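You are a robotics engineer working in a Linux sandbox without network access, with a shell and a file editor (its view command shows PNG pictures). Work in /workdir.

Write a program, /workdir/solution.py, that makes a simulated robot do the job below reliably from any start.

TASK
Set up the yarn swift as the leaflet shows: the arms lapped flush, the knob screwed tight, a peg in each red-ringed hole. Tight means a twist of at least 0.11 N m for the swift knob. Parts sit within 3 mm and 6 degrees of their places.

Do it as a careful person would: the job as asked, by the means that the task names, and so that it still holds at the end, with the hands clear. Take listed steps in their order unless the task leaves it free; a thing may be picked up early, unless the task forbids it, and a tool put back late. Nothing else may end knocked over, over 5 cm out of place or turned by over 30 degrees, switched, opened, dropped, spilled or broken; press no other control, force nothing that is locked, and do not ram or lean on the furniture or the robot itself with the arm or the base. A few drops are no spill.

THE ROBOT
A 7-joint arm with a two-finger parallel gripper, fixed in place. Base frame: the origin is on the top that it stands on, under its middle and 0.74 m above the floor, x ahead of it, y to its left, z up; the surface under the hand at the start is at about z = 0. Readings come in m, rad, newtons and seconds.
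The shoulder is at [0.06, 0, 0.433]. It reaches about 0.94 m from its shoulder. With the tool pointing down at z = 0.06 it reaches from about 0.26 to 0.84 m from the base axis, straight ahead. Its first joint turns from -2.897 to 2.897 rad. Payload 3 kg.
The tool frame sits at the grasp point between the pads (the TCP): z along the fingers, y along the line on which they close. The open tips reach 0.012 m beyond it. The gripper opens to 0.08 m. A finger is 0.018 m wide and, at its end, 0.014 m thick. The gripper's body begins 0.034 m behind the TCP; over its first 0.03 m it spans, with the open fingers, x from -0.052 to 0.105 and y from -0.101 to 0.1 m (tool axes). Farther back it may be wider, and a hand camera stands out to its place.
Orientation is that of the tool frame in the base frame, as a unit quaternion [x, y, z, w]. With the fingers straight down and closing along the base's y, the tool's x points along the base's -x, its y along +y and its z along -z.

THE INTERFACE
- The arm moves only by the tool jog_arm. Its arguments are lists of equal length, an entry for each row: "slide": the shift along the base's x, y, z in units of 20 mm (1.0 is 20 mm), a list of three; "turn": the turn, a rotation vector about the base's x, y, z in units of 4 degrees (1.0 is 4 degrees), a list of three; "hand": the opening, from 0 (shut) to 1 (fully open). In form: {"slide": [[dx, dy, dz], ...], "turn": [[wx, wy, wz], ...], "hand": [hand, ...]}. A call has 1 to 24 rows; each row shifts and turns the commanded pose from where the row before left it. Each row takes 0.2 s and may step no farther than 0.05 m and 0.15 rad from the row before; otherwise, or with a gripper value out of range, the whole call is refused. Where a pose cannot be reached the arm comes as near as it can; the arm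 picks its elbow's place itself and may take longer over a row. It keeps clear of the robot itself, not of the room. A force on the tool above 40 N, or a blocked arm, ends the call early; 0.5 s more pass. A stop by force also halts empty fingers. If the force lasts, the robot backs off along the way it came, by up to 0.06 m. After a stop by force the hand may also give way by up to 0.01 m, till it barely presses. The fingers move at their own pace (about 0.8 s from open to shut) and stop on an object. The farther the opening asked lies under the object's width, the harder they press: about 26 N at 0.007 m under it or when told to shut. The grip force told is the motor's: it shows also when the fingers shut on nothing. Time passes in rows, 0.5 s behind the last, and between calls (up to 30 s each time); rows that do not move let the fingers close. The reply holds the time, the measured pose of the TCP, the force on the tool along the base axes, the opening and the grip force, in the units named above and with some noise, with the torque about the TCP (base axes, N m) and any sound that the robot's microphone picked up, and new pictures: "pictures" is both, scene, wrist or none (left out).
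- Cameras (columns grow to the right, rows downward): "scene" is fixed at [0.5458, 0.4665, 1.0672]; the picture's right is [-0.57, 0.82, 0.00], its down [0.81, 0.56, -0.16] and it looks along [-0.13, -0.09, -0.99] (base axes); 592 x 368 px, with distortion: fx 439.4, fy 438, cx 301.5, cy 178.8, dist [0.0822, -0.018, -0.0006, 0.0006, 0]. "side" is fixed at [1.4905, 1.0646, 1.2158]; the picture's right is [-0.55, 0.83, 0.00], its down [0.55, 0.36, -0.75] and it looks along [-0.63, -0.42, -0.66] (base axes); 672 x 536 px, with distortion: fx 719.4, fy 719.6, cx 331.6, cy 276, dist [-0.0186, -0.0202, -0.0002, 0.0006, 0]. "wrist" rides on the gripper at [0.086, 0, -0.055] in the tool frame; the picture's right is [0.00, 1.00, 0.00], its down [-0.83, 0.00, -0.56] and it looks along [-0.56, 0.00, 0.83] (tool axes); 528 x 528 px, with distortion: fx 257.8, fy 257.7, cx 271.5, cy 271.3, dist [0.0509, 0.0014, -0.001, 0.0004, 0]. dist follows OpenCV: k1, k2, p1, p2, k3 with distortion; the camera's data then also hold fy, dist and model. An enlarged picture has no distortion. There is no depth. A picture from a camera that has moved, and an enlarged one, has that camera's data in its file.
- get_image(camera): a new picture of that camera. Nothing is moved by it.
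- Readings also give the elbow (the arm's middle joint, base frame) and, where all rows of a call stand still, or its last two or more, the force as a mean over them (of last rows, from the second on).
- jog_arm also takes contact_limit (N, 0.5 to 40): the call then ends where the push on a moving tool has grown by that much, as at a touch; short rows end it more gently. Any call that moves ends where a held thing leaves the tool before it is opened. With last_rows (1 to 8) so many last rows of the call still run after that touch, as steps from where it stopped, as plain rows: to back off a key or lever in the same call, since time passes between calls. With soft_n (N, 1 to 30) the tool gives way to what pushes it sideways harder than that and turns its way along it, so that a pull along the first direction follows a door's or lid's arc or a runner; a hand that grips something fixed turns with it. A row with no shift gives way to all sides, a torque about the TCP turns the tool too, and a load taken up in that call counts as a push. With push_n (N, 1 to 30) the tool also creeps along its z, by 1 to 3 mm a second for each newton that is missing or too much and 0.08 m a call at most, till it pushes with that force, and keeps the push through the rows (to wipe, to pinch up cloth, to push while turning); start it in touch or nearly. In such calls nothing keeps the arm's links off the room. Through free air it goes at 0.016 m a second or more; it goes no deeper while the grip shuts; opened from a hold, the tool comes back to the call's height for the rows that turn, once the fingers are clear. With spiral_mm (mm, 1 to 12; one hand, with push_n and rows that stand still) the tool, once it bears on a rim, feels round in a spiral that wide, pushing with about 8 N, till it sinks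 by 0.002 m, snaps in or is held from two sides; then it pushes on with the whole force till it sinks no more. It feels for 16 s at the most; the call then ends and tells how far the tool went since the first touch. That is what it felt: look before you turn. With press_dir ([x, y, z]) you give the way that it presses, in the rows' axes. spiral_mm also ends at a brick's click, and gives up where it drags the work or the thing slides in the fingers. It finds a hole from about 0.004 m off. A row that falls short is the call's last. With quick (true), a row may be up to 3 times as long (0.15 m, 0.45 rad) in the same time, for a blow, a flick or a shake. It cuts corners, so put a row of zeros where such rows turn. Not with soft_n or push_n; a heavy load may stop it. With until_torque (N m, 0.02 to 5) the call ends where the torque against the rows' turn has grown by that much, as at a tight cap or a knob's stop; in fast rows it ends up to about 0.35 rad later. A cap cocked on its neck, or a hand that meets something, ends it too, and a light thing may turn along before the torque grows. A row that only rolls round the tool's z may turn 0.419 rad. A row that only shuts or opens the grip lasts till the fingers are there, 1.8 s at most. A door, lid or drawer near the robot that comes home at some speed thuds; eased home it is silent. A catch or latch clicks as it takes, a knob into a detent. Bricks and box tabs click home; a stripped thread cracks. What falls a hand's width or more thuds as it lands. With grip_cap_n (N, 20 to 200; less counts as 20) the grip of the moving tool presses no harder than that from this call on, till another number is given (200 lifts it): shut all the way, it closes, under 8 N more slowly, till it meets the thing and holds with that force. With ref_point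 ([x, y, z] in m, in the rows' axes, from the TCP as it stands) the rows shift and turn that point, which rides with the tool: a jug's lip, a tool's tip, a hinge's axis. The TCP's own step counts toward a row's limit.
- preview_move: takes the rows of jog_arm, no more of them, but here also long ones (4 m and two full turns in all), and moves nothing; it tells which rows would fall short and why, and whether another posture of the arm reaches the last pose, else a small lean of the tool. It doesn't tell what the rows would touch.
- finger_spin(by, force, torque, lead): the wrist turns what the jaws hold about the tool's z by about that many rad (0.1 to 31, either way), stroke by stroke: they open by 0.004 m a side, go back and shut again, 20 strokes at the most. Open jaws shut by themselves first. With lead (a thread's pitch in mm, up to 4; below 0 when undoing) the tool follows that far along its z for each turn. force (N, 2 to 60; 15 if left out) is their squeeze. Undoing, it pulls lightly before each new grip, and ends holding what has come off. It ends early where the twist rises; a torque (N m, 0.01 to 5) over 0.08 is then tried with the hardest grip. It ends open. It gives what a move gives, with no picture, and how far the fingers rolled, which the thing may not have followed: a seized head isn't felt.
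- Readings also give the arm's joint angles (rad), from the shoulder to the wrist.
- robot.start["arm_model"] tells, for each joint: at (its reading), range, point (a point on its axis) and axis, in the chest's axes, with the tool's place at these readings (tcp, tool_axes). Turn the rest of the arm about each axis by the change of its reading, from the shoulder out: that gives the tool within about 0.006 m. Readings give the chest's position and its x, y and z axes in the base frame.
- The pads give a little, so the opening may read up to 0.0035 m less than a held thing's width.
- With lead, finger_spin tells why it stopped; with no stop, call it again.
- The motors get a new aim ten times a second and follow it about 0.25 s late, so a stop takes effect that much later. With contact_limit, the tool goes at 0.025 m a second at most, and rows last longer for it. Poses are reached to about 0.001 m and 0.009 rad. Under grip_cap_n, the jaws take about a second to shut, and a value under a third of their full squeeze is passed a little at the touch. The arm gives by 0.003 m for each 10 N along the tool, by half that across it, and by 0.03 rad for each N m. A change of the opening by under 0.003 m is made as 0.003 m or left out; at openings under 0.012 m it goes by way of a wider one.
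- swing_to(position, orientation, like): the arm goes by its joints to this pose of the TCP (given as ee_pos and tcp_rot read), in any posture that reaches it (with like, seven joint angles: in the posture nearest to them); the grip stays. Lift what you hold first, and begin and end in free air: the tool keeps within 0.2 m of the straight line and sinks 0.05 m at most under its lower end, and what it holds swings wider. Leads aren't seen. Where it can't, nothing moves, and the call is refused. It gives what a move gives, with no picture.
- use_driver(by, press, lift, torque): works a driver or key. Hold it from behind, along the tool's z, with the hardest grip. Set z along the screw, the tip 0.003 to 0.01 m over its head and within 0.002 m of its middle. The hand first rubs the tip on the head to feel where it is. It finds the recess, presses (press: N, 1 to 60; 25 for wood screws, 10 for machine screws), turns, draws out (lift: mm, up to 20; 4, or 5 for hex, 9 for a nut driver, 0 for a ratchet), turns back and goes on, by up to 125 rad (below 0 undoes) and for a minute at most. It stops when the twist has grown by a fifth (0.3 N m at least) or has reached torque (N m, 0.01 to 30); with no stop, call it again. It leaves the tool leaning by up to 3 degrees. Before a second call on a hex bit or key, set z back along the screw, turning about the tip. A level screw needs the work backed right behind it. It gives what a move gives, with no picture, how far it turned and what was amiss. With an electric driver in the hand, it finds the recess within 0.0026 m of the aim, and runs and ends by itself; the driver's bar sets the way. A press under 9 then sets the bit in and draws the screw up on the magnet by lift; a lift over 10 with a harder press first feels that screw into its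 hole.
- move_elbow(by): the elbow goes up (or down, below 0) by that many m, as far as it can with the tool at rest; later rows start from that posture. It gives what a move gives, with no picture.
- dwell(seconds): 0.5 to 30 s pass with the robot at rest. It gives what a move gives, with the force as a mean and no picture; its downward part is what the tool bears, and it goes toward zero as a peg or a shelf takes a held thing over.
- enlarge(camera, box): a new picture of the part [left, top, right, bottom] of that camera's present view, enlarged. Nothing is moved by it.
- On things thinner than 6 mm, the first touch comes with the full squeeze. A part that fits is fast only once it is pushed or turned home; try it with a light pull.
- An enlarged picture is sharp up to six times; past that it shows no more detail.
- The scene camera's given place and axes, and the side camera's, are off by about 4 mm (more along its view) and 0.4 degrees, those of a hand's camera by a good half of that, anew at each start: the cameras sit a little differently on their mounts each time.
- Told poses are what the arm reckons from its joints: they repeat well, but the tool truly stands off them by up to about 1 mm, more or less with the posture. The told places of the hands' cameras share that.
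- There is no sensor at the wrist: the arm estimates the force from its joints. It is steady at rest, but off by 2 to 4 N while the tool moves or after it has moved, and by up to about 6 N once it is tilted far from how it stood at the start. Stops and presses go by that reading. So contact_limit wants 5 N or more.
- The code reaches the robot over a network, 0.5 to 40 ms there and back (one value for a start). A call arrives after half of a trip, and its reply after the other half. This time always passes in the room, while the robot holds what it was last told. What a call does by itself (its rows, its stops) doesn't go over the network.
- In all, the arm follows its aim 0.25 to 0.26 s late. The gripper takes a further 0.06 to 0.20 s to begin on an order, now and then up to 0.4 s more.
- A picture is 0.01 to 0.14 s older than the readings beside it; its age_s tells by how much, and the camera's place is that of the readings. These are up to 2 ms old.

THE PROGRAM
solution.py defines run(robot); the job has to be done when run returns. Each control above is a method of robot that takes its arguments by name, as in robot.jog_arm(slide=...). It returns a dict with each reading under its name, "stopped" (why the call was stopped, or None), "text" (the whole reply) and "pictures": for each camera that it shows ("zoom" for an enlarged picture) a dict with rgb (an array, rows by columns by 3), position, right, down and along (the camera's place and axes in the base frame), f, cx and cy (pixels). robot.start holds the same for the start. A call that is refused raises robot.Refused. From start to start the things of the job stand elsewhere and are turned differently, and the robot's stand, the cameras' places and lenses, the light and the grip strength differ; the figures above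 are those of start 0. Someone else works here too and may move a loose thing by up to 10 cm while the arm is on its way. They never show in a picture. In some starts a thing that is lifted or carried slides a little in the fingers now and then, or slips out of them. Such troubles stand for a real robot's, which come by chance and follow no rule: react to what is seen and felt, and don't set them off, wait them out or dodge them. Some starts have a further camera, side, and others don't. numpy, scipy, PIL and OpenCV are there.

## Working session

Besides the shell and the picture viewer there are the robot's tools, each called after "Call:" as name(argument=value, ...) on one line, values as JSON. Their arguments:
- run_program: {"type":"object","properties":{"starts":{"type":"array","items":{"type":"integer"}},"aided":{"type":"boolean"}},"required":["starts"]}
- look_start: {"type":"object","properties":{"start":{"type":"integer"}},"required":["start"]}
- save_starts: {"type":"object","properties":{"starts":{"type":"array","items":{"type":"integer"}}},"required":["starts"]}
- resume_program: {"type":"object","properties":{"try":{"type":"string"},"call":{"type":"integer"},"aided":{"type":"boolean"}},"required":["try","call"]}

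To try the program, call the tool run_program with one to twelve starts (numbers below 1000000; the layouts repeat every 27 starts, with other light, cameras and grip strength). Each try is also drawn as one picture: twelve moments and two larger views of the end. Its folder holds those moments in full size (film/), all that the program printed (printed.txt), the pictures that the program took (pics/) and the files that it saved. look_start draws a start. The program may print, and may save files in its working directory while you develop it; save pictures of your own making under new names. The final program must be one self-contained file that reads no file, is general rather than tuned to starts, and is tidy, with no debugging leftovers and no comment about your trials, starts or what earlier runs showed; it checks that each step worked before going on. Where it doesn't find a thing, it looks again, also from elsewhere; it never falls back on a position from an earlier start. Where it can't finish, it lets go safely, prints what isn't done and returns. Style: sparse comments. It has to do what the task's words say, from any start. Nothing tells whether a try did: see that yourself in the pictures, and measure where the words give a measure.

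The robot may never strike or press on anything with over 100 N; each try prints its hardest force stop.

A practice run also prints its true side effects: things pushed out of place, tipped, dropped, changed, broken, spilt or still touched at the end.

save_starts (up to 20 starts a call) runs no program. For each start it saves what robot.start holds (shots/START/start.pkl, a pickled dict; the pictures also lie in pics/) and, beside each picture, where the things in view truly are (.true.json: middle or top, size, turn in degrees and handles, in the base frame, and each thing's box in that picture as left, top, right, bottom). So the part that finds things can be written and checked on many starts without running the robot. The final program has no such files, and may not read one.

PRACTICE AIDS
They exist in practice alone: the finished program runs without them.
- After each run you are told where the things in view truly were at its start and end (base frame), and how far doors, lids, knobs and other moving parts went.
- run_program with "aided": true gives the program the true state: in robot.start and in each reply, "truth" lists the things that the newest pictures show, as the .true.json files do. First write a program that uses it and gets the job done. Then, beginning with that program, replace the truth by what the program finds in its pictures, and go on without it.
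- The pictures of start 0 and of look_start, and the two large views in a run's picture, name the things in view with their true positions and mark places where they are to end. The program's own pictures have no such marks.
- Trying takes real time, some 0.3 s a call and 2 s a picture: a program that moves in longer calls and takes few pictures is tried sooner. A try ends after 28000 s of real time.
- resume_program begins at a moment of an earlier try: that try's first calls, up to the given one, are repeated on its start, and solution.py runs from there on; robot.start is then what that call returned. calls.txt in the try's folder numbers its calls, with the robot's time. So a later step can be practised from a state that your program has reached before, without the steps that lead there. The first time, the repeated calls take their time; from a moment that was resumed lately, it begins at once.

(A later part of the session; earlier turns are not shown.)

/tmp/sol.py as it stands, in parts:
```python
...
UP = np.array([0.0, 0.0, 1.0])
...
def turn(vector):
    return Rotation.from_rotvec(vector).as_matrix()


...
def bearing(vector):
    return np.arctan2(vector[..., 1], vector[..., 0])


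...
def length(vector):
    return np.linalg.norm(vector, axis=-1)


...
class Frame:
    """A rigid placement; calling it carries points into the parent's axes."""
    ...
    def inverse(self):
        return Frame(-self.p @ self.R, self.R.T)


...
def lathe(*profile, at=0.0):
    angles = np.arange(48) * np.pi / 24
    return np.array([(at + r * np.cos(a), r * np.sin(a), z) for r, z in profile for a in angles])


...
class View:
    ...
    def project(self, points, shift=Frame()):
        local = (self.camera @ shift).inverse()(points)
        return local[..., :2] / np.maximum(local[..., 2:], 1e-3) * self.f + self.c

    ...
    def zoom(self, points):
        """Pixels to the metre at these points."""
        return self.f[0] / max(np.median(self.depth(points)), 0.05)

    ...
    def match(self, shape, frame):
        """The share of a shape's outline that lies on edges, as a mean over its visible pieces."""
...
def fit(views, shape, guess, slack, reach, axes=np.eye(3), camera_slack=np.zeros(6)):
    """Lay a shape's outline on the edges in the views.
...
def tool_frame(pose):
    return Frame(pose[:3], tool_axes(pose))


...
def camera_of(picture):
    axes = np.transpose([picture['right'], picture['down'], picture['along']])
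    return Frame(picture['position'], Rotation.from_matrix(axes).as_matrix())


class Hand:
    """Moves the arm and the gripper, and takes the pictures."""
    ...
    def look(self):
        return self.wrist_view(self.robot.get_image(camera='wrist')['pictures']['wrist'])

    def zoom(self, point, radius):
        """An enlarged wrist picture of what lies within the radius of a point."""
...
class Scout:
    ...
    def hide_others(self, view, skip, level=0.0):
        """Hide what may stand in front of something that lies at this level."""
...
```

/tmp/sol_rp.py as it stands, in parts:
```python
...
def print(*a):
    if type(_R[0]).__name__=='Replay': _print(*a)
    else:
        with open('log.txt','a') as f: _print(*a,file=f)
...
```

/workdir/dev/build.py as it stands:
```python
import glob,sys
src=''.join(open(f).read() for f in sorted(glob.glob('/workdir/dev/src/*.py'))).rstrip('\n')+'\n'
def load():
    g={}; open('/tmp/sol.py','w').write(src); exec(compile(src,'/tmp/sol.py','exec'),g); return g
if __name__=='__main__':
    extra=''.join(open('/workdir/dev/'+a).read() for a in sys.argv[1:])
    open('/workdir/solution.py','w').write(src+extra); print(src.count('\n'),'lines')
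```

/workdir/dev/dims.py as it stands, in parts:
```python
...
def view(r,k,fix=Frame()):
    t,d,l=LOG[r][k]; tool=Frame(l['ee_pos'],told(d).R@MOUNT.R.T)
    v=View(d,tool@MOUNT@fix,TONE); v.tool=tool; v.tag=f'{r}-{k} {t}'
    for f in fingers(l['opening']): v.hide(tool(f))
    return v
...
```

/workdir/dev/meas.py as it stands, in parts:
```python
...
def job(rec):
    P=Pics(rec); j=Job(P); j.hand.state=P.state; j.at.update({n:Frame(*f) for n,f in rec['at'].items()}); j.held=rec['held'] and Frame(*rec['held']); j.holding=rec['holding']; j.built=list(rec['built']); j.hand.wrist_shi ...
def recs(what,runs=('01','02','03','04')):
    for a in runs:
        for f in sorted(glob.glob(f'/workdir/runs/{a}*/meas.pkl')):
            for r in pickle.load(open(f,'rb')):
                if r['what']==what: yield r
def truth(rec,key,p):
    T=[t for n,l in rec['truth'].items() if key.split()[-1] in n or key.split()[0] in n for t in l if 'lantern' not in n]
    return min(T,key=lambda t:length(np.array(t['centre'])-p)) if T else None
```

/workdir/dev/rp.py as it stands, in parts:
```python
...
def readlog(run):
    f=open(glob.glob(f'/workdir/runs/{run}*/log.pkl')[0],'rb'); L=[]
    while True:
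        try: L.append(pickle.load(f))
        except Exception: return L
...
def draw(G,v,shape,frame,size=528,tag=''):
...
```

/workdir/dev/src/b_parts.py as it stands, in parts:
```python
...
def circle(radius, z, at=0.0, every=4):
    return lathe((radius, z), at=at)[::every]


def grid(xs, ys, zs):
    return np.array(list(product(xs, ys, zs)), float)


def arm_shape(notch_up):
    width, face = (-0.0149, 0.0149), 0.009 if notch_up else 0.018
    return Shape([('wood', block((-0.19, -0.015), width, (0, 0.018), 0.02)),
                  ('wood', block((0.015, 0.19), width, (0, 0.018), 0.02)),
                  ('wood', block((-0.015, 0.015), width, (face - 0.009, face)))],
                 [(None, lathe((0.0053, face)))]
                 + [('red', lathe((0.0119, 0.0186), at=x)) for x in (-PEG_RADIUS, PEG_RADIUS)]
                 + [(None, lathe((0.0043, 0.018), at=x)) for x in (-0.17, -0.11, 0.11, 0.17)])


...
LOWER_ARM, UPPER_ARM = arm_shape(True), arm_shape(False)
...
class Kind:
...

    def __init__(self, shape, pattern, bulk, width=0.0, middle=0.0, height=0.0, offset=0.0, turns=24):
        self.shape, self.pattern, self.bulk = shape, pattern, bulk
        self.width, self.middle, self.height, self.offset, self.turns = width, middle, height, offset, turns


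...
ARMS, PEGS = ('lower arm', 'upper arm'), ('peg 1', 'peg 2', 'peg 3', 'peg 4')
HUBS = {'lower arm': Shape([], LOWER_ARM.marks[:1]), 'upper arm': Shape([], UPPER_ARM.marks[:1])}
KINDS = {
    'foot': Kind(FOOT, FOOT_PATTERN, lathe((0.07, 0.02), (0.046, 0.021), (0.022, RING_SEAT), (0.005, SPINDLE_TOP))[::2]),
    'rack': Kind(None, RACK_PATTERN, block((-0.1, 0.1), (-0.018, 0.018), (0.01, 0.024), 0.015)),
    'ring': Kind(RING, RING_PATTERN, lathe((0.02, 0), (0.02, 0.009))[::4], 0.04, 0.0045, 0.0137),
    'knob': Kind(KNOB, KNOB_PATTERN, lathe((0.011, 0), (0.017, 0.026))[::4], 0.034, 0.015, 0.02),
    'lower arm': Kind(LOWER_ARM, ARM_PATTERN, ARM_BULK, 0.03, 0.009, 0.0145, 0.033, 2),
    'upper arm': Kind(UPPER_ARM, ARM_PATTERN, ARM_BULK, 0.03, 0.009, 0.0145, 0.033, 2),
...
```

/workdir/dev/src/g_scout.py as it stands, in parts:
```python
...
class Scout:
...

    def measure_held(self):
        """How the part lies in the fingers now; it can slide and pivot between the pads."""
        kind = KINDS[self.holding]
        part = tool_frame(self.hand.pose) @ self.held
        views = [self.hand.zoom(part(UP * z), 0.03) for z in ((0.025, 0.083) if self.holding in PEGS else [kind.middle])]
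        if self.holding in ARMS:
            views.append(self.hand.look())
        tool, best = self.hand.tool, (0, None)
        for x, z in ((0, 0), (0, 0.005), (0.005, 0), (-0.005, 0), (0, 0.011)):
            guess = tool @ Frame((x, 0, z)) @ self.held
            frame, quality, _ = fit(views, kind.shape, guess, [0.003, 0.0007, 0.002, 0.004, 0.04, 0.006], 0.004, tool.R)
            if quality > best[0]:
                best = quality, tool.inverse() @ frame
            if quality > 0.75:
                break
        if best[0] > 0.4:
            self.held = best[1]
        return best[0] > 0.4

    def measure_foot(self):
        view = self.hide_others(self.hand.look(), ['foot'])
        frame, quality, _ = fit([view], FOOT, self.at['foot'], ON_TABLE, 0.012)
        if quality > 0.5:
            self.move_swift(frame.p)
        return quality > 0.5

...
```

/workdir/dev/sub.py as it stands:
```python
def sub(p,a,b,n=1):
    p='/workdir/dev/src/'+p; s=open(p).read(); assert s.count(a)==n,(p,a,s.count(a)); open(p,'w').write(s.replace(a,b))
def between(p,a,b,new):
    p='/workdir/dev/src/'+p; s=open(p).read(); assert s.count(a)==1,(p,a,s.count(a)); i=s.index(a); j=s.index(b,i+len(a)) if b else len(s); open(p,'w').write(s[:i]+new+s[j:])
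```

```bash
cd /workdir/dev; cat > /tmp/p.py <<'E'
from sub import *
between('g_scout.py',"    def measure_held(self):","    def measure_foot",'''    def measure_held(self):
        """How the part lies in the fingers now; it can slide and pivot between the pads."""
        kind, peg = KINDS[self.holding], self.holding in PEGS
        part = tool_frame(self.hand.pose) @ self.held
        views = [self.hand.zoom(part(UP * z), 0.035) for z in ((0.02, 0.08) if peg else [kind.middle])]
        if self.holding in ARMS:
            views.append(self.hand.look())
        tool, best = self.hand.tool, (0, None)
        slides = [(0, sink, pitch) for sink in (0, 0.005, 0.01) for pitch in kind.pitches]
        for aside, sink, pitch in sorted(slides, key=lambda slide: slide[1] + 0.03 * abs(slide[2])):
            guess = Frame(-UP * sink) @ tool @ Frame(R=turn([0, pitch, 0])) @ self.held
            frame = fit(views, kind.shape, guess, [0.003, 0.0007, 0.003, 0.004, 0.06, 0.006], 0.005, tool.R)[0]
            quality = np.mean([view.match(kind.shape, frame) for view in views])
            if quality > best[0]:
                best = quality, tool.inverse() @ frame
            if quality > GOOD:
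                break
        self.q = best[0]
        if best[0] > 0.4:
            self.held = best[1]
        return best[0] > 0.4

''')
sub('b_parts.py',"height=0.0, offset=0.0, turns=24):","height=0.0, offset=0.0, turns=24, pitches=(0, -0.15, 0.15)):")
sub('b_parts.py',"        self.shape, self.pattern, self.bulk = shape, pattern, bulk\n","        self.shape, self.pattern, self.bulk, self.pitches = shape, pattern, bulk, pitches\n")
sub('b_parts.py',"0.033, 2),","0.033, 2, np.arange(-8, 2) * 0.15),",2)
E
PYTHONPATH=. python3 /tmp/p.py; cat > m5.py <<'E'
from meas import *
import time
G['GOOD']=float(sys.argv[1]); ims=[]; seen=set()
_fit=G['fit']; last=[]
def f2(views,shape,guess,*a,**k):
    r=_fit(views,shape,guess,*a,**k); last.append((views,shape,r[0],r[1],[round(v.match(shape,r[0]),2) for v in views])); return r
G['fit']=f2
for r in recs('measure_held',sys.argv[2:]):
    if (r['run'],r['holding']) in seen: continue
    seen.add((r['run'],r['holding']))
    j=job(r); h0=j.held; last.clear(); t=time.time(); ok=j.measure_held()
    d=j.held@h0.inverse()
    b=max(last,key=lambda l:np.mean(l[4]))
    print(r['run'],r['n1'],r['holding'],ok,round(j.q,2),b[4],round(b[3],2),'n',len(last),'dp',(j.held.p-h0.p)*1000,'rot',np.degrees(Rotation.from_matrix(d.R).as_rotvec()),'first',round(np.mean(last[0][4]),2),round(time.time()-t,1))
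    if length(j.held.p-h0.p)>.002 or j.q<.55: ims+=[rp.draw(G,v,b[1],b[2],300,r['run'][4:]+str(r['n1'])) for v in b[0]]
if ims: rp.grid(ims[:20],cols=5)
E
python3 m5.py 0.8 014 015
```

```text
014_start0 44 ring True 1.0 [np.float64(1.0)] 1.0 n 1 dp [ 0.4 -0.5 -0.7] rot [-0.1 -0.1  0.1] first 1.0 0.1
014_start0 64 lower arm True 0.9 [np.float64(0.83), np.float64(0.97)] 0.86 n 1 dp [-0.4 -0.6  0.4] rot [ 0.2 -0.3  0.2] first 0.9 0.2
014_start0 85 upper arm True 0.9 [np.float64(0.86), np.float64(0.95)] 0.91 n 1 dp [-0.4 -0.4  0.2] rot [-0.  -0.1  0. ] first 0.9 0.2
014_start0 106 knob True 0.94 [np.float64(0.94)] 0.89 n 1 dp [ 0.2 -0.5 -0.1] rot [ 0.1 -0.3 -0. ] first 0.94 0.1
014_start0 128 peg 4 True 1.0 [np.float64(1.0), np.float64(1.0)] 1.0 n 1 dp [ 0.5 -0.2 -0.1] rot [-0.2 -0.5  0.1] first 1.0 0.2
014_start0 151 peg 1 True 1.0 [np.float64(1.0), np.float64(1.0)] 1.0 n 1 dp [0.1 0.  0.1] rot [-0.3 -0.2  0. ] first 1.0 0.1
014_start0 173 peg 3 True 1.0 [np.float64(1.0), np.float64(1.0)] 1.0 n 1 dp [-0.3 -0.5 -0.2] rot [-0.  -0.7 -0. ] first 1.0 0.1
014_start0 193 peg 2 True 0.99 [np.float64(0.99), np.float64(0.99)] 0.98 n 1 dp [-0.1 -0.1  0. ] rot [-0.4  0.1 -0.1] first 0.99 0.1
015_start1 44 ring True 0.96 [np.float64(0.96)] 0.97 n 1 dp [ 0.2  0.1 -0.4] rot [-0.   0.1  0. ] first 0.96 0.1
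015_start1 69 lower arm True 0.88 [np.float64(0.87), np.float64(0.89)] 0.83 n 1 dp [-0.3  0.1  0. ] rot [ 0.1 -0.   0.1] first 0.88 0.2
015_start1 92 upper arm True 0.87 [np.float64(0.87), np.float64(0.87)] 0.86 n 5 dp [-10.2   0.1  14.9] rot [ -0.  -25.2   0.4] first 0.48 0.7
015_start2 37 ring True 0.99 [np.float64(0.99)] 1.0 n 1 dp [ 1.   0.1 -0.7] rot [-0.1 -0.2 -0. ] first 0.99 0.1
015_start2 59 lower arm True 0.85 [np.float64(0.96), np.float64(0.74)] 0.92 n 1 dp [ 0.1  0.1 -0.4] rot [-0.  -1.3  0.1] first 0.85 0.2
015_start2 92 upper arm True 0.94 [np.float64(0.99), np.float64(0.89)] 0.9 n 1 dp [-0.9  0.1  0.4] rot [-0.  -0.2 -0.1] first 0.94 0.2
015_start2 114 knob True 1.0 [np.float64(1.0)] 1.0 n 1 dp [ 0.2  0.  -0.2] rot [0.1 0.2 0. ] first 1.0 0.1
015_start2 138 peg 1 True 0.88 [np.float64(1.0), np.float64(0.77)] 0.93 n 1 dp [ 0.1 -0.1  0.3] rot [ 0.2 -0.2  0. ] first 0.88 0.1
015_start2 159 peg 2 True 0.84 [np.float64(0.91), np.float64(0.77)] 0.87 n 1 dp [0.8 0.5 0.2] rot [-0.3  0.2 -0. ] first 0.84 0.2
015_start2 182 peg 3 True 0.81 [np.float64(1.0), np.float64(0.62)] 0.88 n 1 dp [-0.  -0.1 -0.2] rot [ 0.2  0.  -0.1] first 0.81 0.2
015_start2 204 peg 4 True 0.89 [np.float64(1.0), np.float64(0.79)] 0.95 n 1 dp [0.4 0.5 0.2] rot [-0.4  0.   0. ] first 0.9 0.2
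015_start3 30 ring True 1.0 [np.float64(1.0)] 0.99 n 1 dp [ 0.4  0.  -0.1] rot [-0.1 -0.   0. ] first 1.0 0.1
015_start3 53 lower arm True 0.92 [np.float64(0.98), np.float64(0.86)] 0.95 n 1 dp [-1.2 -0.1  3.9] rot [ 0.  -4.9 -0.1] first 0.92 0.2
015_start3 76 upper arm True 0.83 [np.float64(0.9), np.float64(0.77)] 0.83 n 5 dp [-8.5 -0.1 13.3] rot [ -0.  -24.7  -0.2] first 0.6 0.9
015_start3 107 knob True 0.92 [np.float64(0.92)] 0.88 n 1 dp [-0.3  0.  -0.1] rot [-0.1 -0.2 -0. ] first 0.92 0.1
015_start3 133 peg 4 True 0.88 [np.float64(1.0), np.float64(0.76)] 0.95 n 1 dp [-0.2  0.2 -0.1] rot [-0.2 -0.1 -0. ] first 0.88 0.1
015_start3 155 peg 3 True 0.96 [np.float64(1.0), np.float64(0.92)] 0.97 n 5 dp [ 0.5 -0.3  8.2] rot [0.1 0.9 0.1] first 0.58 0.6
015_start3 183 peg 2 True 0.89 [np.float64(0.99), np.float64(0.79)] 0.94 n 1 dp [ 0.7 -0.1 -0.5] rot [ 0.1  0.2 -0. ] first 0.89 0.2
015_start3 207 peg 1 True 0.77 [np.float64(0.8), np.float64(0.74)] 0.81 n 9 dp [0.  0.1 0.1] rot [-0.2  0.  -0.1] first 0.77 0.9
015_start4 46 ring True 0.96 [np.float64(0.96)] 0.96 n 1 dp [-0.3  0.1 -0.5] rot [ 0.  0. -0.] first 0.96 0.1
015_start4 85 lower arm True 0.68 [np.float64(0.77), np.float64(0.6)] 0.67 n 30 dp [ 0.9 -0.1  0.6] rot [ 0.  -0.3 -0.3] first 0.68 5.1
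015_start5 28 ring True 1.0 [np.float64(1.0)] 0.99 n 1 dp [ 0.5  0.1 -0.5] rot [0.1 0.2 0. ] first 1.0 0.1
015_start5 50 lower arm True 0.98 [np.float64(0.98), np.float64(0.97)] 0.85 n 1 dp [-0.4  0.2  0. ] rot [ 0.1 -0.3  0.2] first 0.98 0.2
015_start5 76 upper arm True 0.94 [np.float64(0.95), np.float64(0.94)] 0.88 n 1 dp [0.4 0.3 0.3] rot [-0.1 -0.3  0.2] first 0.94 0.2
015_start5 100 knob True 1.0 [np.float64(1.0)] 1.0 n 1 dp [-0.1  0.2 -0.4] rot [ 0.   0.3 -0. ] first 1.0 0.1
015_start5 126 peg 4 True 0.69 [np.float64(0.69), np.float64(0.7)] 0.7 n 9 dp [-0.2  0.3  0.2] rot [-0.1  0.  -0. ] first 0.7 1.1
015_start5 148 peg 3 True 0.97 [np.float64(1.0), np.float64(0.93)] 0.99 n 1 dp [-0.7 -0.2 -0. ] rot [ 0.3 -0.2  0.1] first 0.97 0.2
015_start5 171 peg 2 True 0.73 [np.float64(0.75), np.float64(0.71)] 0.73 n 9 dp [-0.9  0.4 -0.2] rot [-0.2 -0.3 -0.1] first 0.73 1.0
015_start5 195 peg 1 True 0.86 [np.float64(0.96), np.float64(0.75)] 0.9 n 1 dp [-0.3  0.4  0.1] rot [-0.2  0.  -0. ] first 0.86 0.2
015_start6 39 ring True 0.98 [np.float64(0.98)] 0.99 n 1 dp [ 0.3  0.  -0. ] rot [-0.2 -0.3 -0. ] first 0.98 0.1
015_start6 62 lower arm True 0.88 [np.float64(0.84), np.float64(0.91)] 0.77 n 1 dp [-0.5  0.   0.5] rot [-0.  -0.2  0. ] first 0.88 0.2
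015_start6 86 upper arm True 0.88 [np.float64(0.88), np.float64(0.88)] 0.86 n 1 dp [-3.1  0.1  7. ] rot [ 0. -6. -0.] first 0.88 0.2
015_start6 110 knob True 0.97 [np.float64(0.97)] 0.95 n 1 dp [-0.1 -0.  -0.2] rot [-0.   0.1  0. ] first 0.97 0.1
015_start6 137 peg 1 True 0.9 [np.float64(1.0), np.float64(0.81)] 0.94 n 1 dp [ 0.5  0.2 -0. ] rot [-0.2 -0.2  0. ] first 0.9 0.2
015_start6 164 peg 4 True 0.92 [np.float64(0.95), np.float64(0.89)] 0.92 n 8 dp [-4.1  0.2  8. ] rot [-0.1 -6.7  0. ] first 0.6 1.0
015_start6 186 peg 2 True 0.92 [np.float64(1.0), np.float64(0.83)] 0.95 n 1 dp [-0.  -0.4  0.1] rot [ 0.3  0.1 -0. ] first 0.92 0.1
015_start6 211 peg 3 True 0.92 [np.float64(1.0), np.float64(0.85)] 0.95 n 1 dp [ 0.8 -0.3 -0.4] rot [ 0.2  0.2 -0. ] first 0.92 0.2
```

View /workdir/view/r.png

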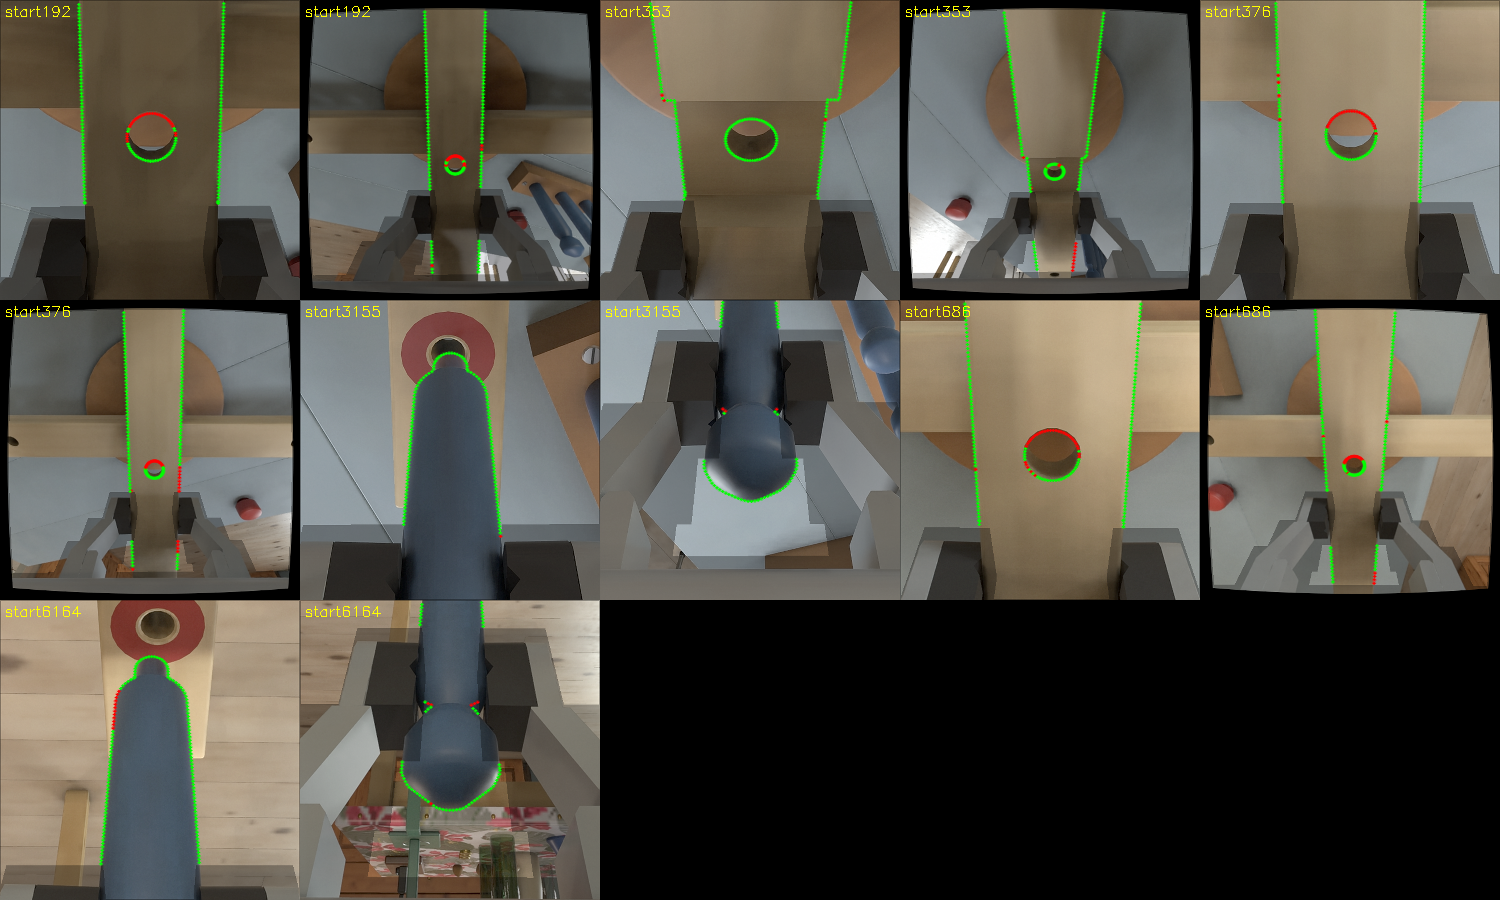

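```bash
cd /workdir/dev; cat > m6.py <<'E'
from meas import *
G['GOOD']=.8; ims=[]; seen=set()
for r in recs('measure_held',['014','015']):
    if (r['run'],r['holding']) in seen or r['holding']!='upper arm': continue
    seen.add((r['run'],r['holding']))
    j=job(r); j.measure_held(); f=j.hand.tool@j.held
    v=j.hand.zoom(f.p,.035); c=v.project(f(UP*.018)).astype(int); 
    im=np.uint8(255*(v.rgb[:,:,::-1]/255)**.7); 
    im=cv2.resize(im[c[1]-80:c[1]+80,c[0]-80:c[0]+80],None,fx=3,fy=3,interpolation=cv2.INTER_CUBIC)
    for z,col in((.018,(0,255,0)),(.009,(255,0,0))):
        for p in v.project(f(lathe((.0053,z)))): cv2.circle(im,tuple(((p-c+80+.5)*3).astype(int)),1,col,-1)
    ims.append(im); print(r['run'],v.rgb.shape)
rp.grid(ims,cols=3)
E
python3 m6.py
```

```text
014_start0 (528, 528, 3)
015_start1 (528, 528, 3)
015_start2 (528, 528, 3)
015_start3 (528, 528, 3)
015_start5 (528, 528, 3)
015_start6 (528, 528, 3)
```

View /workdir/view/r.png

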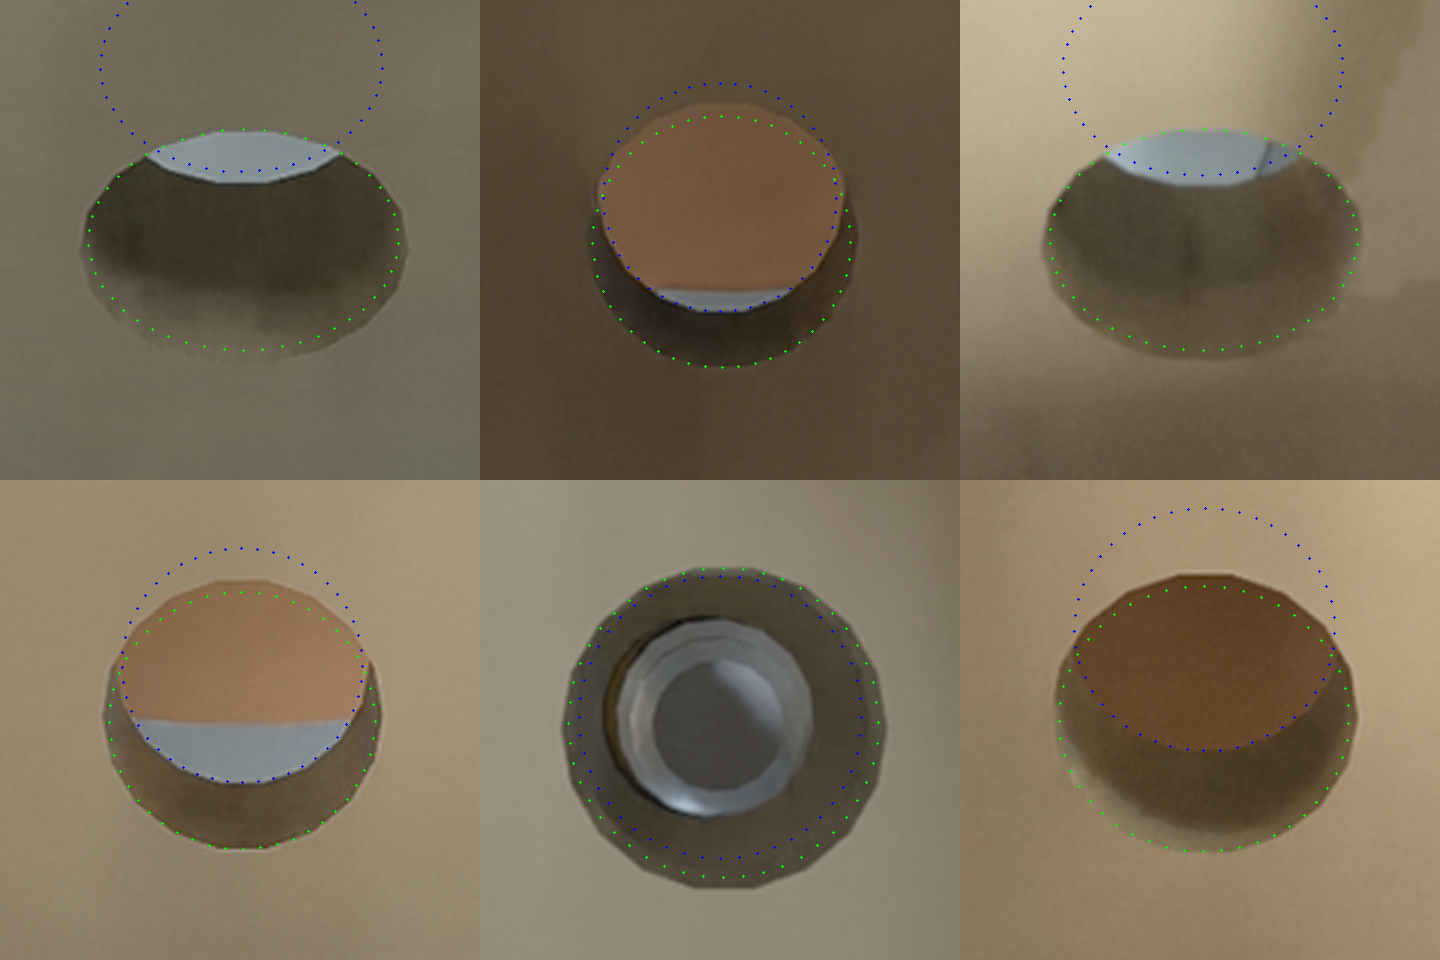

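```bash
cd /workdir/dev; sed -i 's/lathe((0.0053, face))/lathe((0.0056, face))/' src/b_parts.py; cat > m7.py <<'E'
from meas import *
import time
G['GOOD']=.8; ims=[]
_fit=G['fit']; last=[]
def f2(views,shape,guess,*a,**k):
    r=_fit(views,shape,guess,*a,**k); last.append((views,shape,r[0],r[1],[round(float(v.match(shape,r[0])),2) for v in views])); return r
G['fit']=f2
for what in sys.argv[1].split(','):
  for r in recs(what,sys.argv[2:]):
    j=job(r); last.clear(); n=r['args'][0] if r['args'] else 'foot'
    ok=getattr(j,what)(*r['args']); 
    if what=='locate' and n in ARMS:
        n=min(ARMS,key=lambda a:length(j.at[a].p-r['at'][n][0]) if a in j.at else 9); hubs=[round(float(l[0][-1].match(HUBS['lower arm' if l[1] is LOWER_ARM else 'upper arm'],l[2])),2) for l in last[1:]]
    else: hubs=''
    f=j.at[n]; t=truth(r,n,f.p)
    print(r['run'],r['n1'],what,n,ok,[(round(float(l[3]),2),l[4]) for l in last][-1:],hubs,'chg',(f.p-r['at1'][n][0])*1000,'err',(f.p-t['centre'])[:2]*1000 if t else '')
    if what=='measure_cross' and len(r['args'])>1: ims.append(rp.draw(G,last[-1][0][-1],last[-1][1],last[-1][2],370,r['run'][4:]+str(r['n1'])))
if ims: rp.grid(ims[:8],cols=4)
E
python3 m7.py locate,measure_cross 014 015 | cut -c1-190
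```

```text
014_start0 21 locate ring True [(0.89, [0.91])]  chg [ 0. -0.  0.] err [-0.2  0.2]
014_start0 30 locate ring False [(0.0, [0.0])]  chg [0. 0. 0.] err [ 17.7 -76.8]
014_start0 36 locate ring True [(0.99, [0.98])]  chg [ 0. -0.  0.] err [-0.8 -0. ]
014_start0 55 locate lower arm True [(0.5, [0.49, 0.53])] [0.22, 1.0, 0.27, 0.27, 0.18, 0.18] chg [-0.1  0.2  0. ] err [-0.3 -0.2]
014_start0 77 locate upper arm True [(0.73, [0.58, 0.77])] [0.08, 0.37, 0.73, 0.02, 0.93, 0.08] chg [-0.1  0.2  0. ] err [0.3 0.4]
014_start0 99 locate knob True [(1.0, [1.0])]  chg [0. 0. 0.] err [ 0.5 -0.8]
014_start0 121 locate peg 4 True [(0.71, [0.73])]  chg [ 0.5  0.2 -0. ] err [-0.1 -0.3]
014_start0 142 locate peg 1 True [(0.91, [0.97])]  chg [-0.2 -0.  -0. ] err [ 1.2 -0.4]
014_start0 164 locate peg 3 True [(0.92, [0.96])]  chg [-0.3  0.2  0. ] err [ 0.7 -0.4]
014_start0 186 locate peg 2 True [(0.93, [0.93])]  chg [-0.2 -0.6  0. ] err [ 0.7 -0.3]
015_start1 35 locate ring True [(0.99, [0.99])]  chg [-0. -0.  0.] err [0.1 0.5]
015_start1 59 locate lower arm True [(0.46, [0.45, 0.56])] [0.1, 1.0, 0.13, 0.17, 0.1, 0.08] chg [ 0.1 -0.2  0. ] err [0.5 0.4]
015_start1 82 locate upper arm True [(0.68, [0.52, 0.75])] [0.63, 0.08, 0.08, 0.02, 1.0, 0.02] chg [ 0.2 -0.1  0. ] err [0.1 0.7]
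015_start2 29 locate ring True [(0.98, [0.98])]  chg [0. 0. 0.] err [-0.5 -1.9]
015_start2 50 locate lower arm True [(0.53, [0.53, 0.64])] [0.15, 1.0, 0.13, 0.08, 0.12, 0.1] chg [0.1 0.1 0. ] err [ 0.1 -0.8]
015_start2 72 locate upper arm True [(0.46, [0.31, 0.64])] [0.05, 0.33, 0.02, 0.1, 1.0, 0.08] chg [-0. -0.  0.] err [-0.7 -0.4]
015_start2 83 locate upper arm False [(0.71, [0.56, 0.77])] [0.08, 0.25, 0.57, 0.07, 0.52, 0.07] chg [-4.7  6.6  0. ] err [-5.9  5.7]
015_start2 106 locate knob True [(1.0, [1.0])]  chg [0. 0. 0.] err [ 0.4 -1.3]
015_start2 129 locate peg 1 True [(0.84, [0.87])]  chg [ 0.4 -0.4 -0. ] err [-1.   0.6]
015_start2 150 locate peg 2 True [(0.82, [0.87])]  chg [ 0.4 -0.5  0. ] err [-0.7  0.2]
015_start2 172 locate peg 3 True [(0.87, [0.91])]  chg [ 0.7 -0.8  0. ] err [-0.3 -0.3]
015_start2 195 locate peg 4 True [(0.61, [0.6])]  chg [ 0.1 -0.1  0. ] err [-1.   0.3]
015_start3 22 locate ring True [(0.99, [0.97])]  chg [ 0. -0.  0.] err [ 0.  -0.2]
015_start3 42 locate lower arm True [(0.53, [0.51, 0.56])] [0.18, 1.0, 0.27, 0.33, 0.13, 0.3] chg [-0.2  0.1  0. ] err [0. 0.]
015_start3 66 locate upper arm True [(0.69, [0.48, 0.77])] [0.62, 0.43, 0.08, 0.18, 1.0, 0.07] chg [ 0.2 -0.1  0. ] err [0.  0.3]
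015_start3 99 locate knob True [(1.0, [1.0])]  chg [0. 0. 0.] err [-0.2  0.5]
015_start3 123 locate peg 4 True [(0.94, [0.94])]  chg [0.2 0.3 0. ] err [-0.3 -0.2]
015_start3 146 locate peg 3 True [(0.78, [0.75])]  chg [-0.3 -0.4  0. ] err [-0.4 -0.1]
015_start3 173 locate peg 2 True [(0.78, [0.77])]  chg [-0.5 -0.2 -0. ] err [-0.3  0.2]
015_start3 198 locate peg 1 True [(0.82, [0.85])]  chg [ 0.1 -0.3  0. ] err [0.1 0.3]
015_start4 36 locate ring True [(0.87, [0.9])]  chg [-0.  0.  0.] err [ 0.6 -0.4]
015_start4 58 locate knob True [(1.0, [1.0])]  chg [-0.  0.  0.] err [0.3 0.1]
015_start4 75 locate lower arm False [(0.45, [0.51, 0.28])] [0.38, 0.33, 0.32, 0.37, 0.27, 0.32] chg [8.7 1.2 0. ] err [ 5.2 -5.7]
015_start5 20 locate ring True [(0.95, [0.97])]  chg [ 0. -0.  0.] err 
015_start5 41 locate lower arm True [(0.51, [0.51, 0.53])] [0.2, 1.0, 0.13, 0.03, 0.17, 0.18] chg [-0.2  0.   0. ] err Traceback (most recent call last):
  File "/workdir/dev/m7.py", line 11, in <module>
    ok=getattr(j,what)(*r['args']);
  File "/tmp/sol.py", line 896, in locate
    return self.locate_arm(name)
           ~~~~~~~~~~~~~~~^^^^^^
  File "/tmp/sol.py", line 921, in locate_arm
    raise Trouble(f'the {name} lies the wrong way up')
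Trouble: the upper arm lies the wrong way up
```

View /workdir/view/r.png

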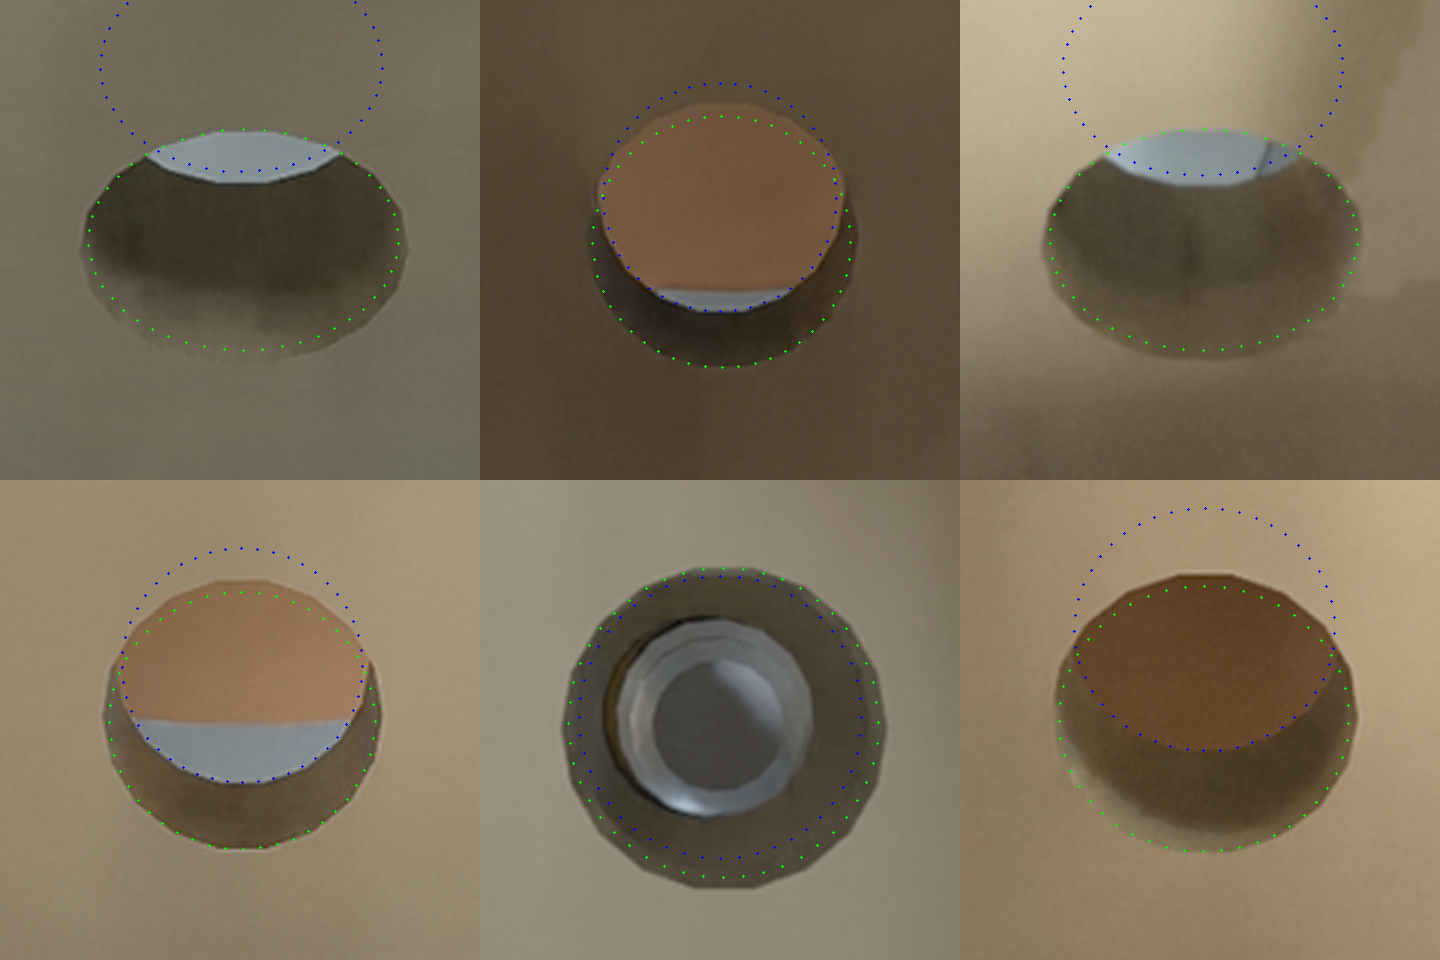

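```bash
cd /workdir/dev; cat > m8.py <<'E'
from meas import *
ims=[]
for r in recs('locate',['015_start2','015_start4','015_start5']):
    if r['args'][0] in ARMS and r['n1'] in (83,75,65,41):
        j=job(r); n=r['args'][0]; t=truth(r,n,j.at[n].p); f=Frame(*r['at1'][n])
        if t and r['n1']==75: f.p[:2]=t['centre'][:2]
        for v in (j.hand.look(),j.hand.zoom(f.p,.03)): ims.append(rp.draw(G,j.hide_others(v,[n]),KINDS[n].shape,f,370,r['run'][4:]+str(r['n1'])))
rp.grid(ims,cols=4)
E
python3 m8.py
```

```text
(no output)
```

View /workdir/view/r.png

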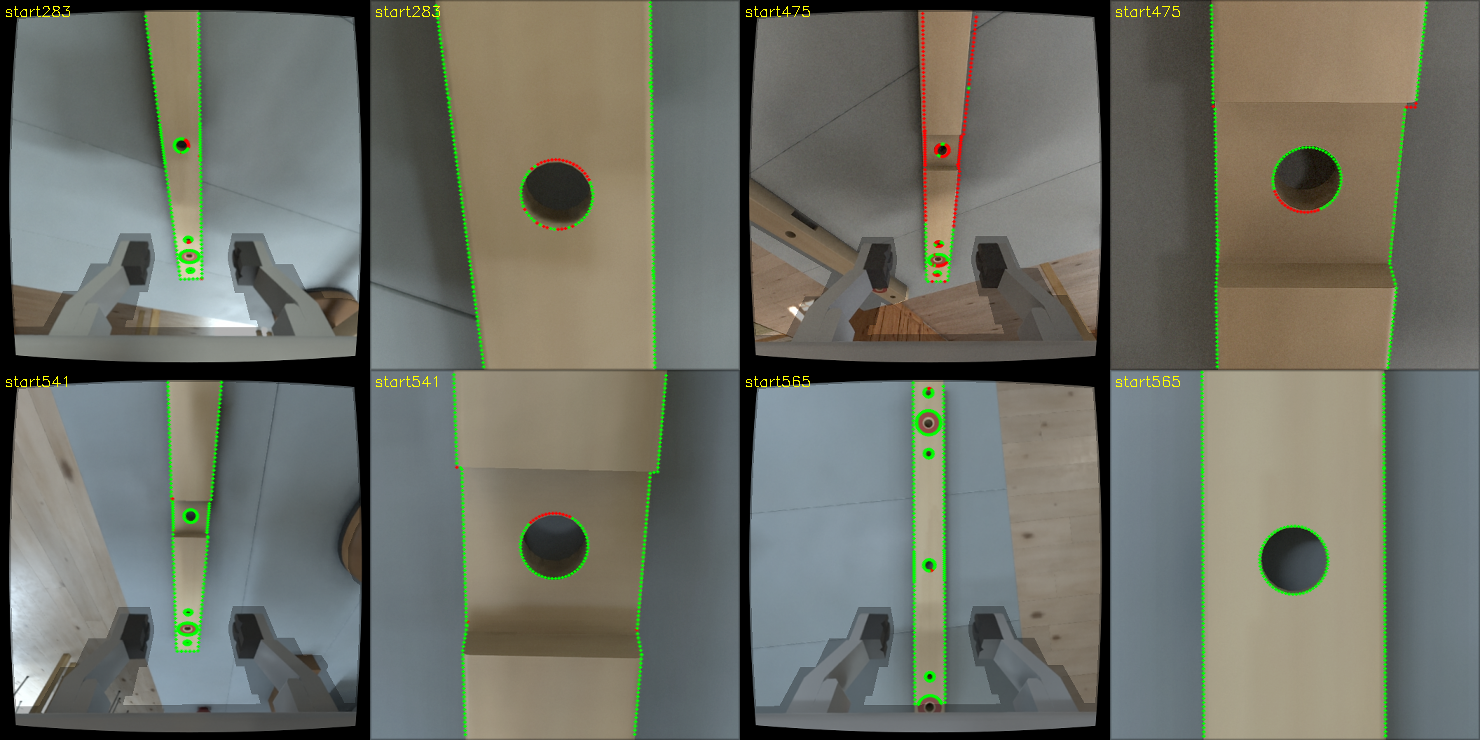

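```bash
cd /workdir/dev; cat > /tmp/q.py <<'E'
from meas import *
np.set_printoptions(precision=4)
L=rp.readlog('015_start4')
for k in range(70,77):
    n,kw,r=L[k]; print(k,n,r.get('t'),r.get('ee_pos'),r.get('tcp_rot'),r.get('joint angles'),{c:(p['position'],p['along'],p.get('age_s')) for c,p in r['pictures'].items()}, len(kw.get('slide',[])))
print(L[74][2]['text'])
big=[]
for run in ('014_start0','015_start1','015_start2','015_start3','015_start4','015_start5','015_start6'):
    L=rp.readlog(run); H=Hand(type('r',(),dict(start=rp.dec(L[0][2])))); st=None
    for k,(n,kw,r) in enumerate(L):
        if 'ee_pos' in r: st=r
        elif 'scene' not in r['pictures']:
            p=list(r['pictures'].values())[0]; t=camera_of(p)@H.mount.inverse(); d=t.p-st['ee_pos']; big.append((round(length(d)*1000,2),run,k))
print(sorted(big)[::-1][:12],np.median([b[0] for b in big]))
E
PYTHONPATH=. python3 /tmp/q.py
```

```text
Traceback (most recent call last):
  File "/tmp/q.py", line 1, in <module>
    from meas import *
  File "/workdir/dev/meas.py", line 1, in <module>
    import sys,pickle,glob,os,numpy as np,rp,cv2
  File "/workdir/dev/rp.py", line 2, in <module>
    import sys,pickle,glob,os,numpy as np,cv2,importlib
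ModuleNotFoundError: No module named 'cv2'
```

```bash
cd /workdir/dev; echo $PYTHONPATH; cp /tmp/q.py q.py; python3 q.py
```

```text
70 jog_arm 124.5 [0.4805, 0.5099, 0.0199] [1.0, 0.001, -0.001, 0.004] [0.49, 1.121, 0.422, 1.553, -0.688, 0.628, -1.871] {} 3
71 jog_arm 125.8 [0.4802, 0.5098, 0.0646] [1.0, 0.001, -0.003, -0.002] [0.45, 1.019, 0.466, 1.63, -0.663, 0.656, -1.881] {} 4
72 jog_arm 131.4 [0.6499, 0.3457, 0.0997] [-0.521, 0.854, 0.001, -0.002] [0.414, 0.909, 0.129, 1.59, -0.164, 0.654, -0.471] {} 24
73 jog_arm 132.1 [0.6504, 0.3451, 0.0997] [-0.524, 0.852, -0.002, 0.0] [0.417, 0.909, 0.126, 1.592, -0.169, 0.653, -0.473] {} 1
74 get_image None None None None {'wrist': (array([0.6115, 0.2683, 0.1553]), array([ 0.2545,  0.4993, -0.8282]), 0.104)} 0
75 enlarge None None None None {'zoom': (array([0.6113, 0.2684, 0.1553]), array([ 0.2545,  0.4996, -0.828 ]), 0.098)} 0
76 jog_arm 134.4 [0.6413, 0.3448, 0.0444] [-0.519, 0.854, 0.0, 0.002] [0.429, 1.016, 0.113, 1.562, -0.178, 0.569, -0.454] {} 4
taken
[(np.float64(2.08), '015_start3', 42), (np.float64(2.08), '015_start3', 41), (np.float64(2.01), '015_start6', 21), (np.float64(1.91), '014_start0', 45), (np.float64(1.91), '014_start0', 44), (np.float64(1.87), '015_start6', 78), (np.float64(1.87), '015_start3', 44), (np.float64(1.83), '015_start6', 28), (np.float64(1.82), '015_start6', 33), (np.float64(1.81), '015_start3', 123), (np.float64(1.81), '015_start3', 17), (np.float64(1.8), '015_start6', 127)] 0.91
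```

```bash
cd /workdir/dev; cat > q.py <<'E'
from meas import *
ims=[]
for r in recs('locate',['015_start4']):
    if r['n1'] in (75,):
        j=job(r); n=r['args'][0]; t=truth(r,n,j.at[n].p); f=Frame(*r['at1'][n]); f.p[:2]=t['centre'][:2]; print(t, np.degrees(bearing(f.R[:,0])))
        w,c=j.hand.look(),j.hand.zoom(f.p,.03)
        for v in (w,c):
            g,q,_=fit([v],LOWER_ARM,f,[.01,.003,0,0,0,.02],.003,f.R); print(g.p*1000,np.degrees(bearing(g.R[:,0])),q)
        ims.append(rp.draw(G,w,KINDS[n].shape,f,1056)[:,300:800])
        L=rp.readlog(r['run']); print([(k,[(x['centre'],x['yaw']) for x in L[k][2].get('truth',[]) if 'arm' in x['name']]) for k in range(55,80) if L[k][2].get('truth')])
rp.grid(ims,cols=4)
E
python3 q.py
```

```text
{'name': 'swift arm', 'centre': [0.63, 0.322, 0.009], 'size': [0.38, 0.03, 0.018], 'yaw': 63.0, 'tilt': 0, 'foot_top_z': [0.0, 0.018]} 62.83711297027492
[630.9 320.1   0. ] 63.45517824209638 0.9665271966527197
[629.9 321.7   0. ] 62.91873974931095 0.9755102040816327
[(55, [([0.63, 0.322, 0.009], 63.0), ([0.818, 0.332, 0.009], -83.0)]), (56, [([0.63, 0.322, 0.009], 63.0), ([0.818, 0.332, 0.009], -83.0)]), (57, [([0.63, 0.322, 0.009], 63.0), ([0.818, 0.332, 0.009], -83.0)]), (58, [([0.63, 0.322, 0.009], 63.0), ([0.818, 0.332, 0.009], -83.0)]), (59, [([0.63, 0.322, 0.009], 63.0), ([0.818, 0.332, 0.009], -83.0)]), (60, [([0.63, 0.322, 0.009], 63.0), ([0.818, 0.332, 0.009], -83.0)]), (61, [([0.63, 0.322, 0.009], 63.0), ([0.818, 0.332, 0.009], -83.0)]), (62, [([0.63, 0.322, 0.009], 63.0), ([0.818, 0.332, 0.009], -83.0)]), (63, [([0.63, 0.322, 0.009], 63.0), ([0.818, 0.332, 0.009], -83.0)]), (64, [([0.63, 0.322, 0.009], 63.0), ([0.818, 0.332, 0.009], -83.0)]), (65, [([0.63, 0.322, 0.009], 63.0), ([0.818, 0.332, 0.009], -83.0)]), (66,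 [([0.63, 0.322, 0.009], 63.0), ([0.818, 0.332, 0.009], -83.0)]), (67, [([0.63, 0.322, 0.009], 63.0), ([0.818, 0.332, 0.009], -83.0)]), (68, [([0.63, 0.322, 0.009], 63.0), ([0.818, 0.332, 0.009], -83.0)]), (69, [([0.63, 0.322, 0.009], 63.0), ([0.818, 0.332, 0.009], -83.0)]), (70, [([0.63, 0.322, 0.009], 63.0), ([0.818, 0.332, 0.009], -83.0)]), (71, [([0.63, 0.322, 0.009], 63.0), ([0.818, 0.332, 0.009], -83.0)]), (72, [([0.63, 0.322, 0.009], 63.0), ([0.818, 0.332, 0.009], -83.0)]), (73, [([0.63, 0.322, 0.009], 63.0), ([0.818, 0.332, 0.009], -83.0)]), (74, [([0.63, 0.322, 0.009], 63.0), ([0.818, 0.332, 0.009], -83.0)]), (75, [([0.63, 0.322, 0.009], 63.0), ([0.818, 0.332, 0.009], -83.0)]), (76, [([0.63, 0.322, 0.009], 63.0), ([0.818, 0.332, 0.009], -83.0)]), (77, [([0.63, 0.322, 0.009], 63.0), ([0.818, 0.332, 0.009], -83.0)]), (78, [([0.63, 0.322, 0.009], 63.0), ([0.818, 0.332, 0.009], -83.0)]), (79, [([0.63, 0.322, 0.009], 63.0), ([0.818, 0.332, 0.009], -83.0)])]
```

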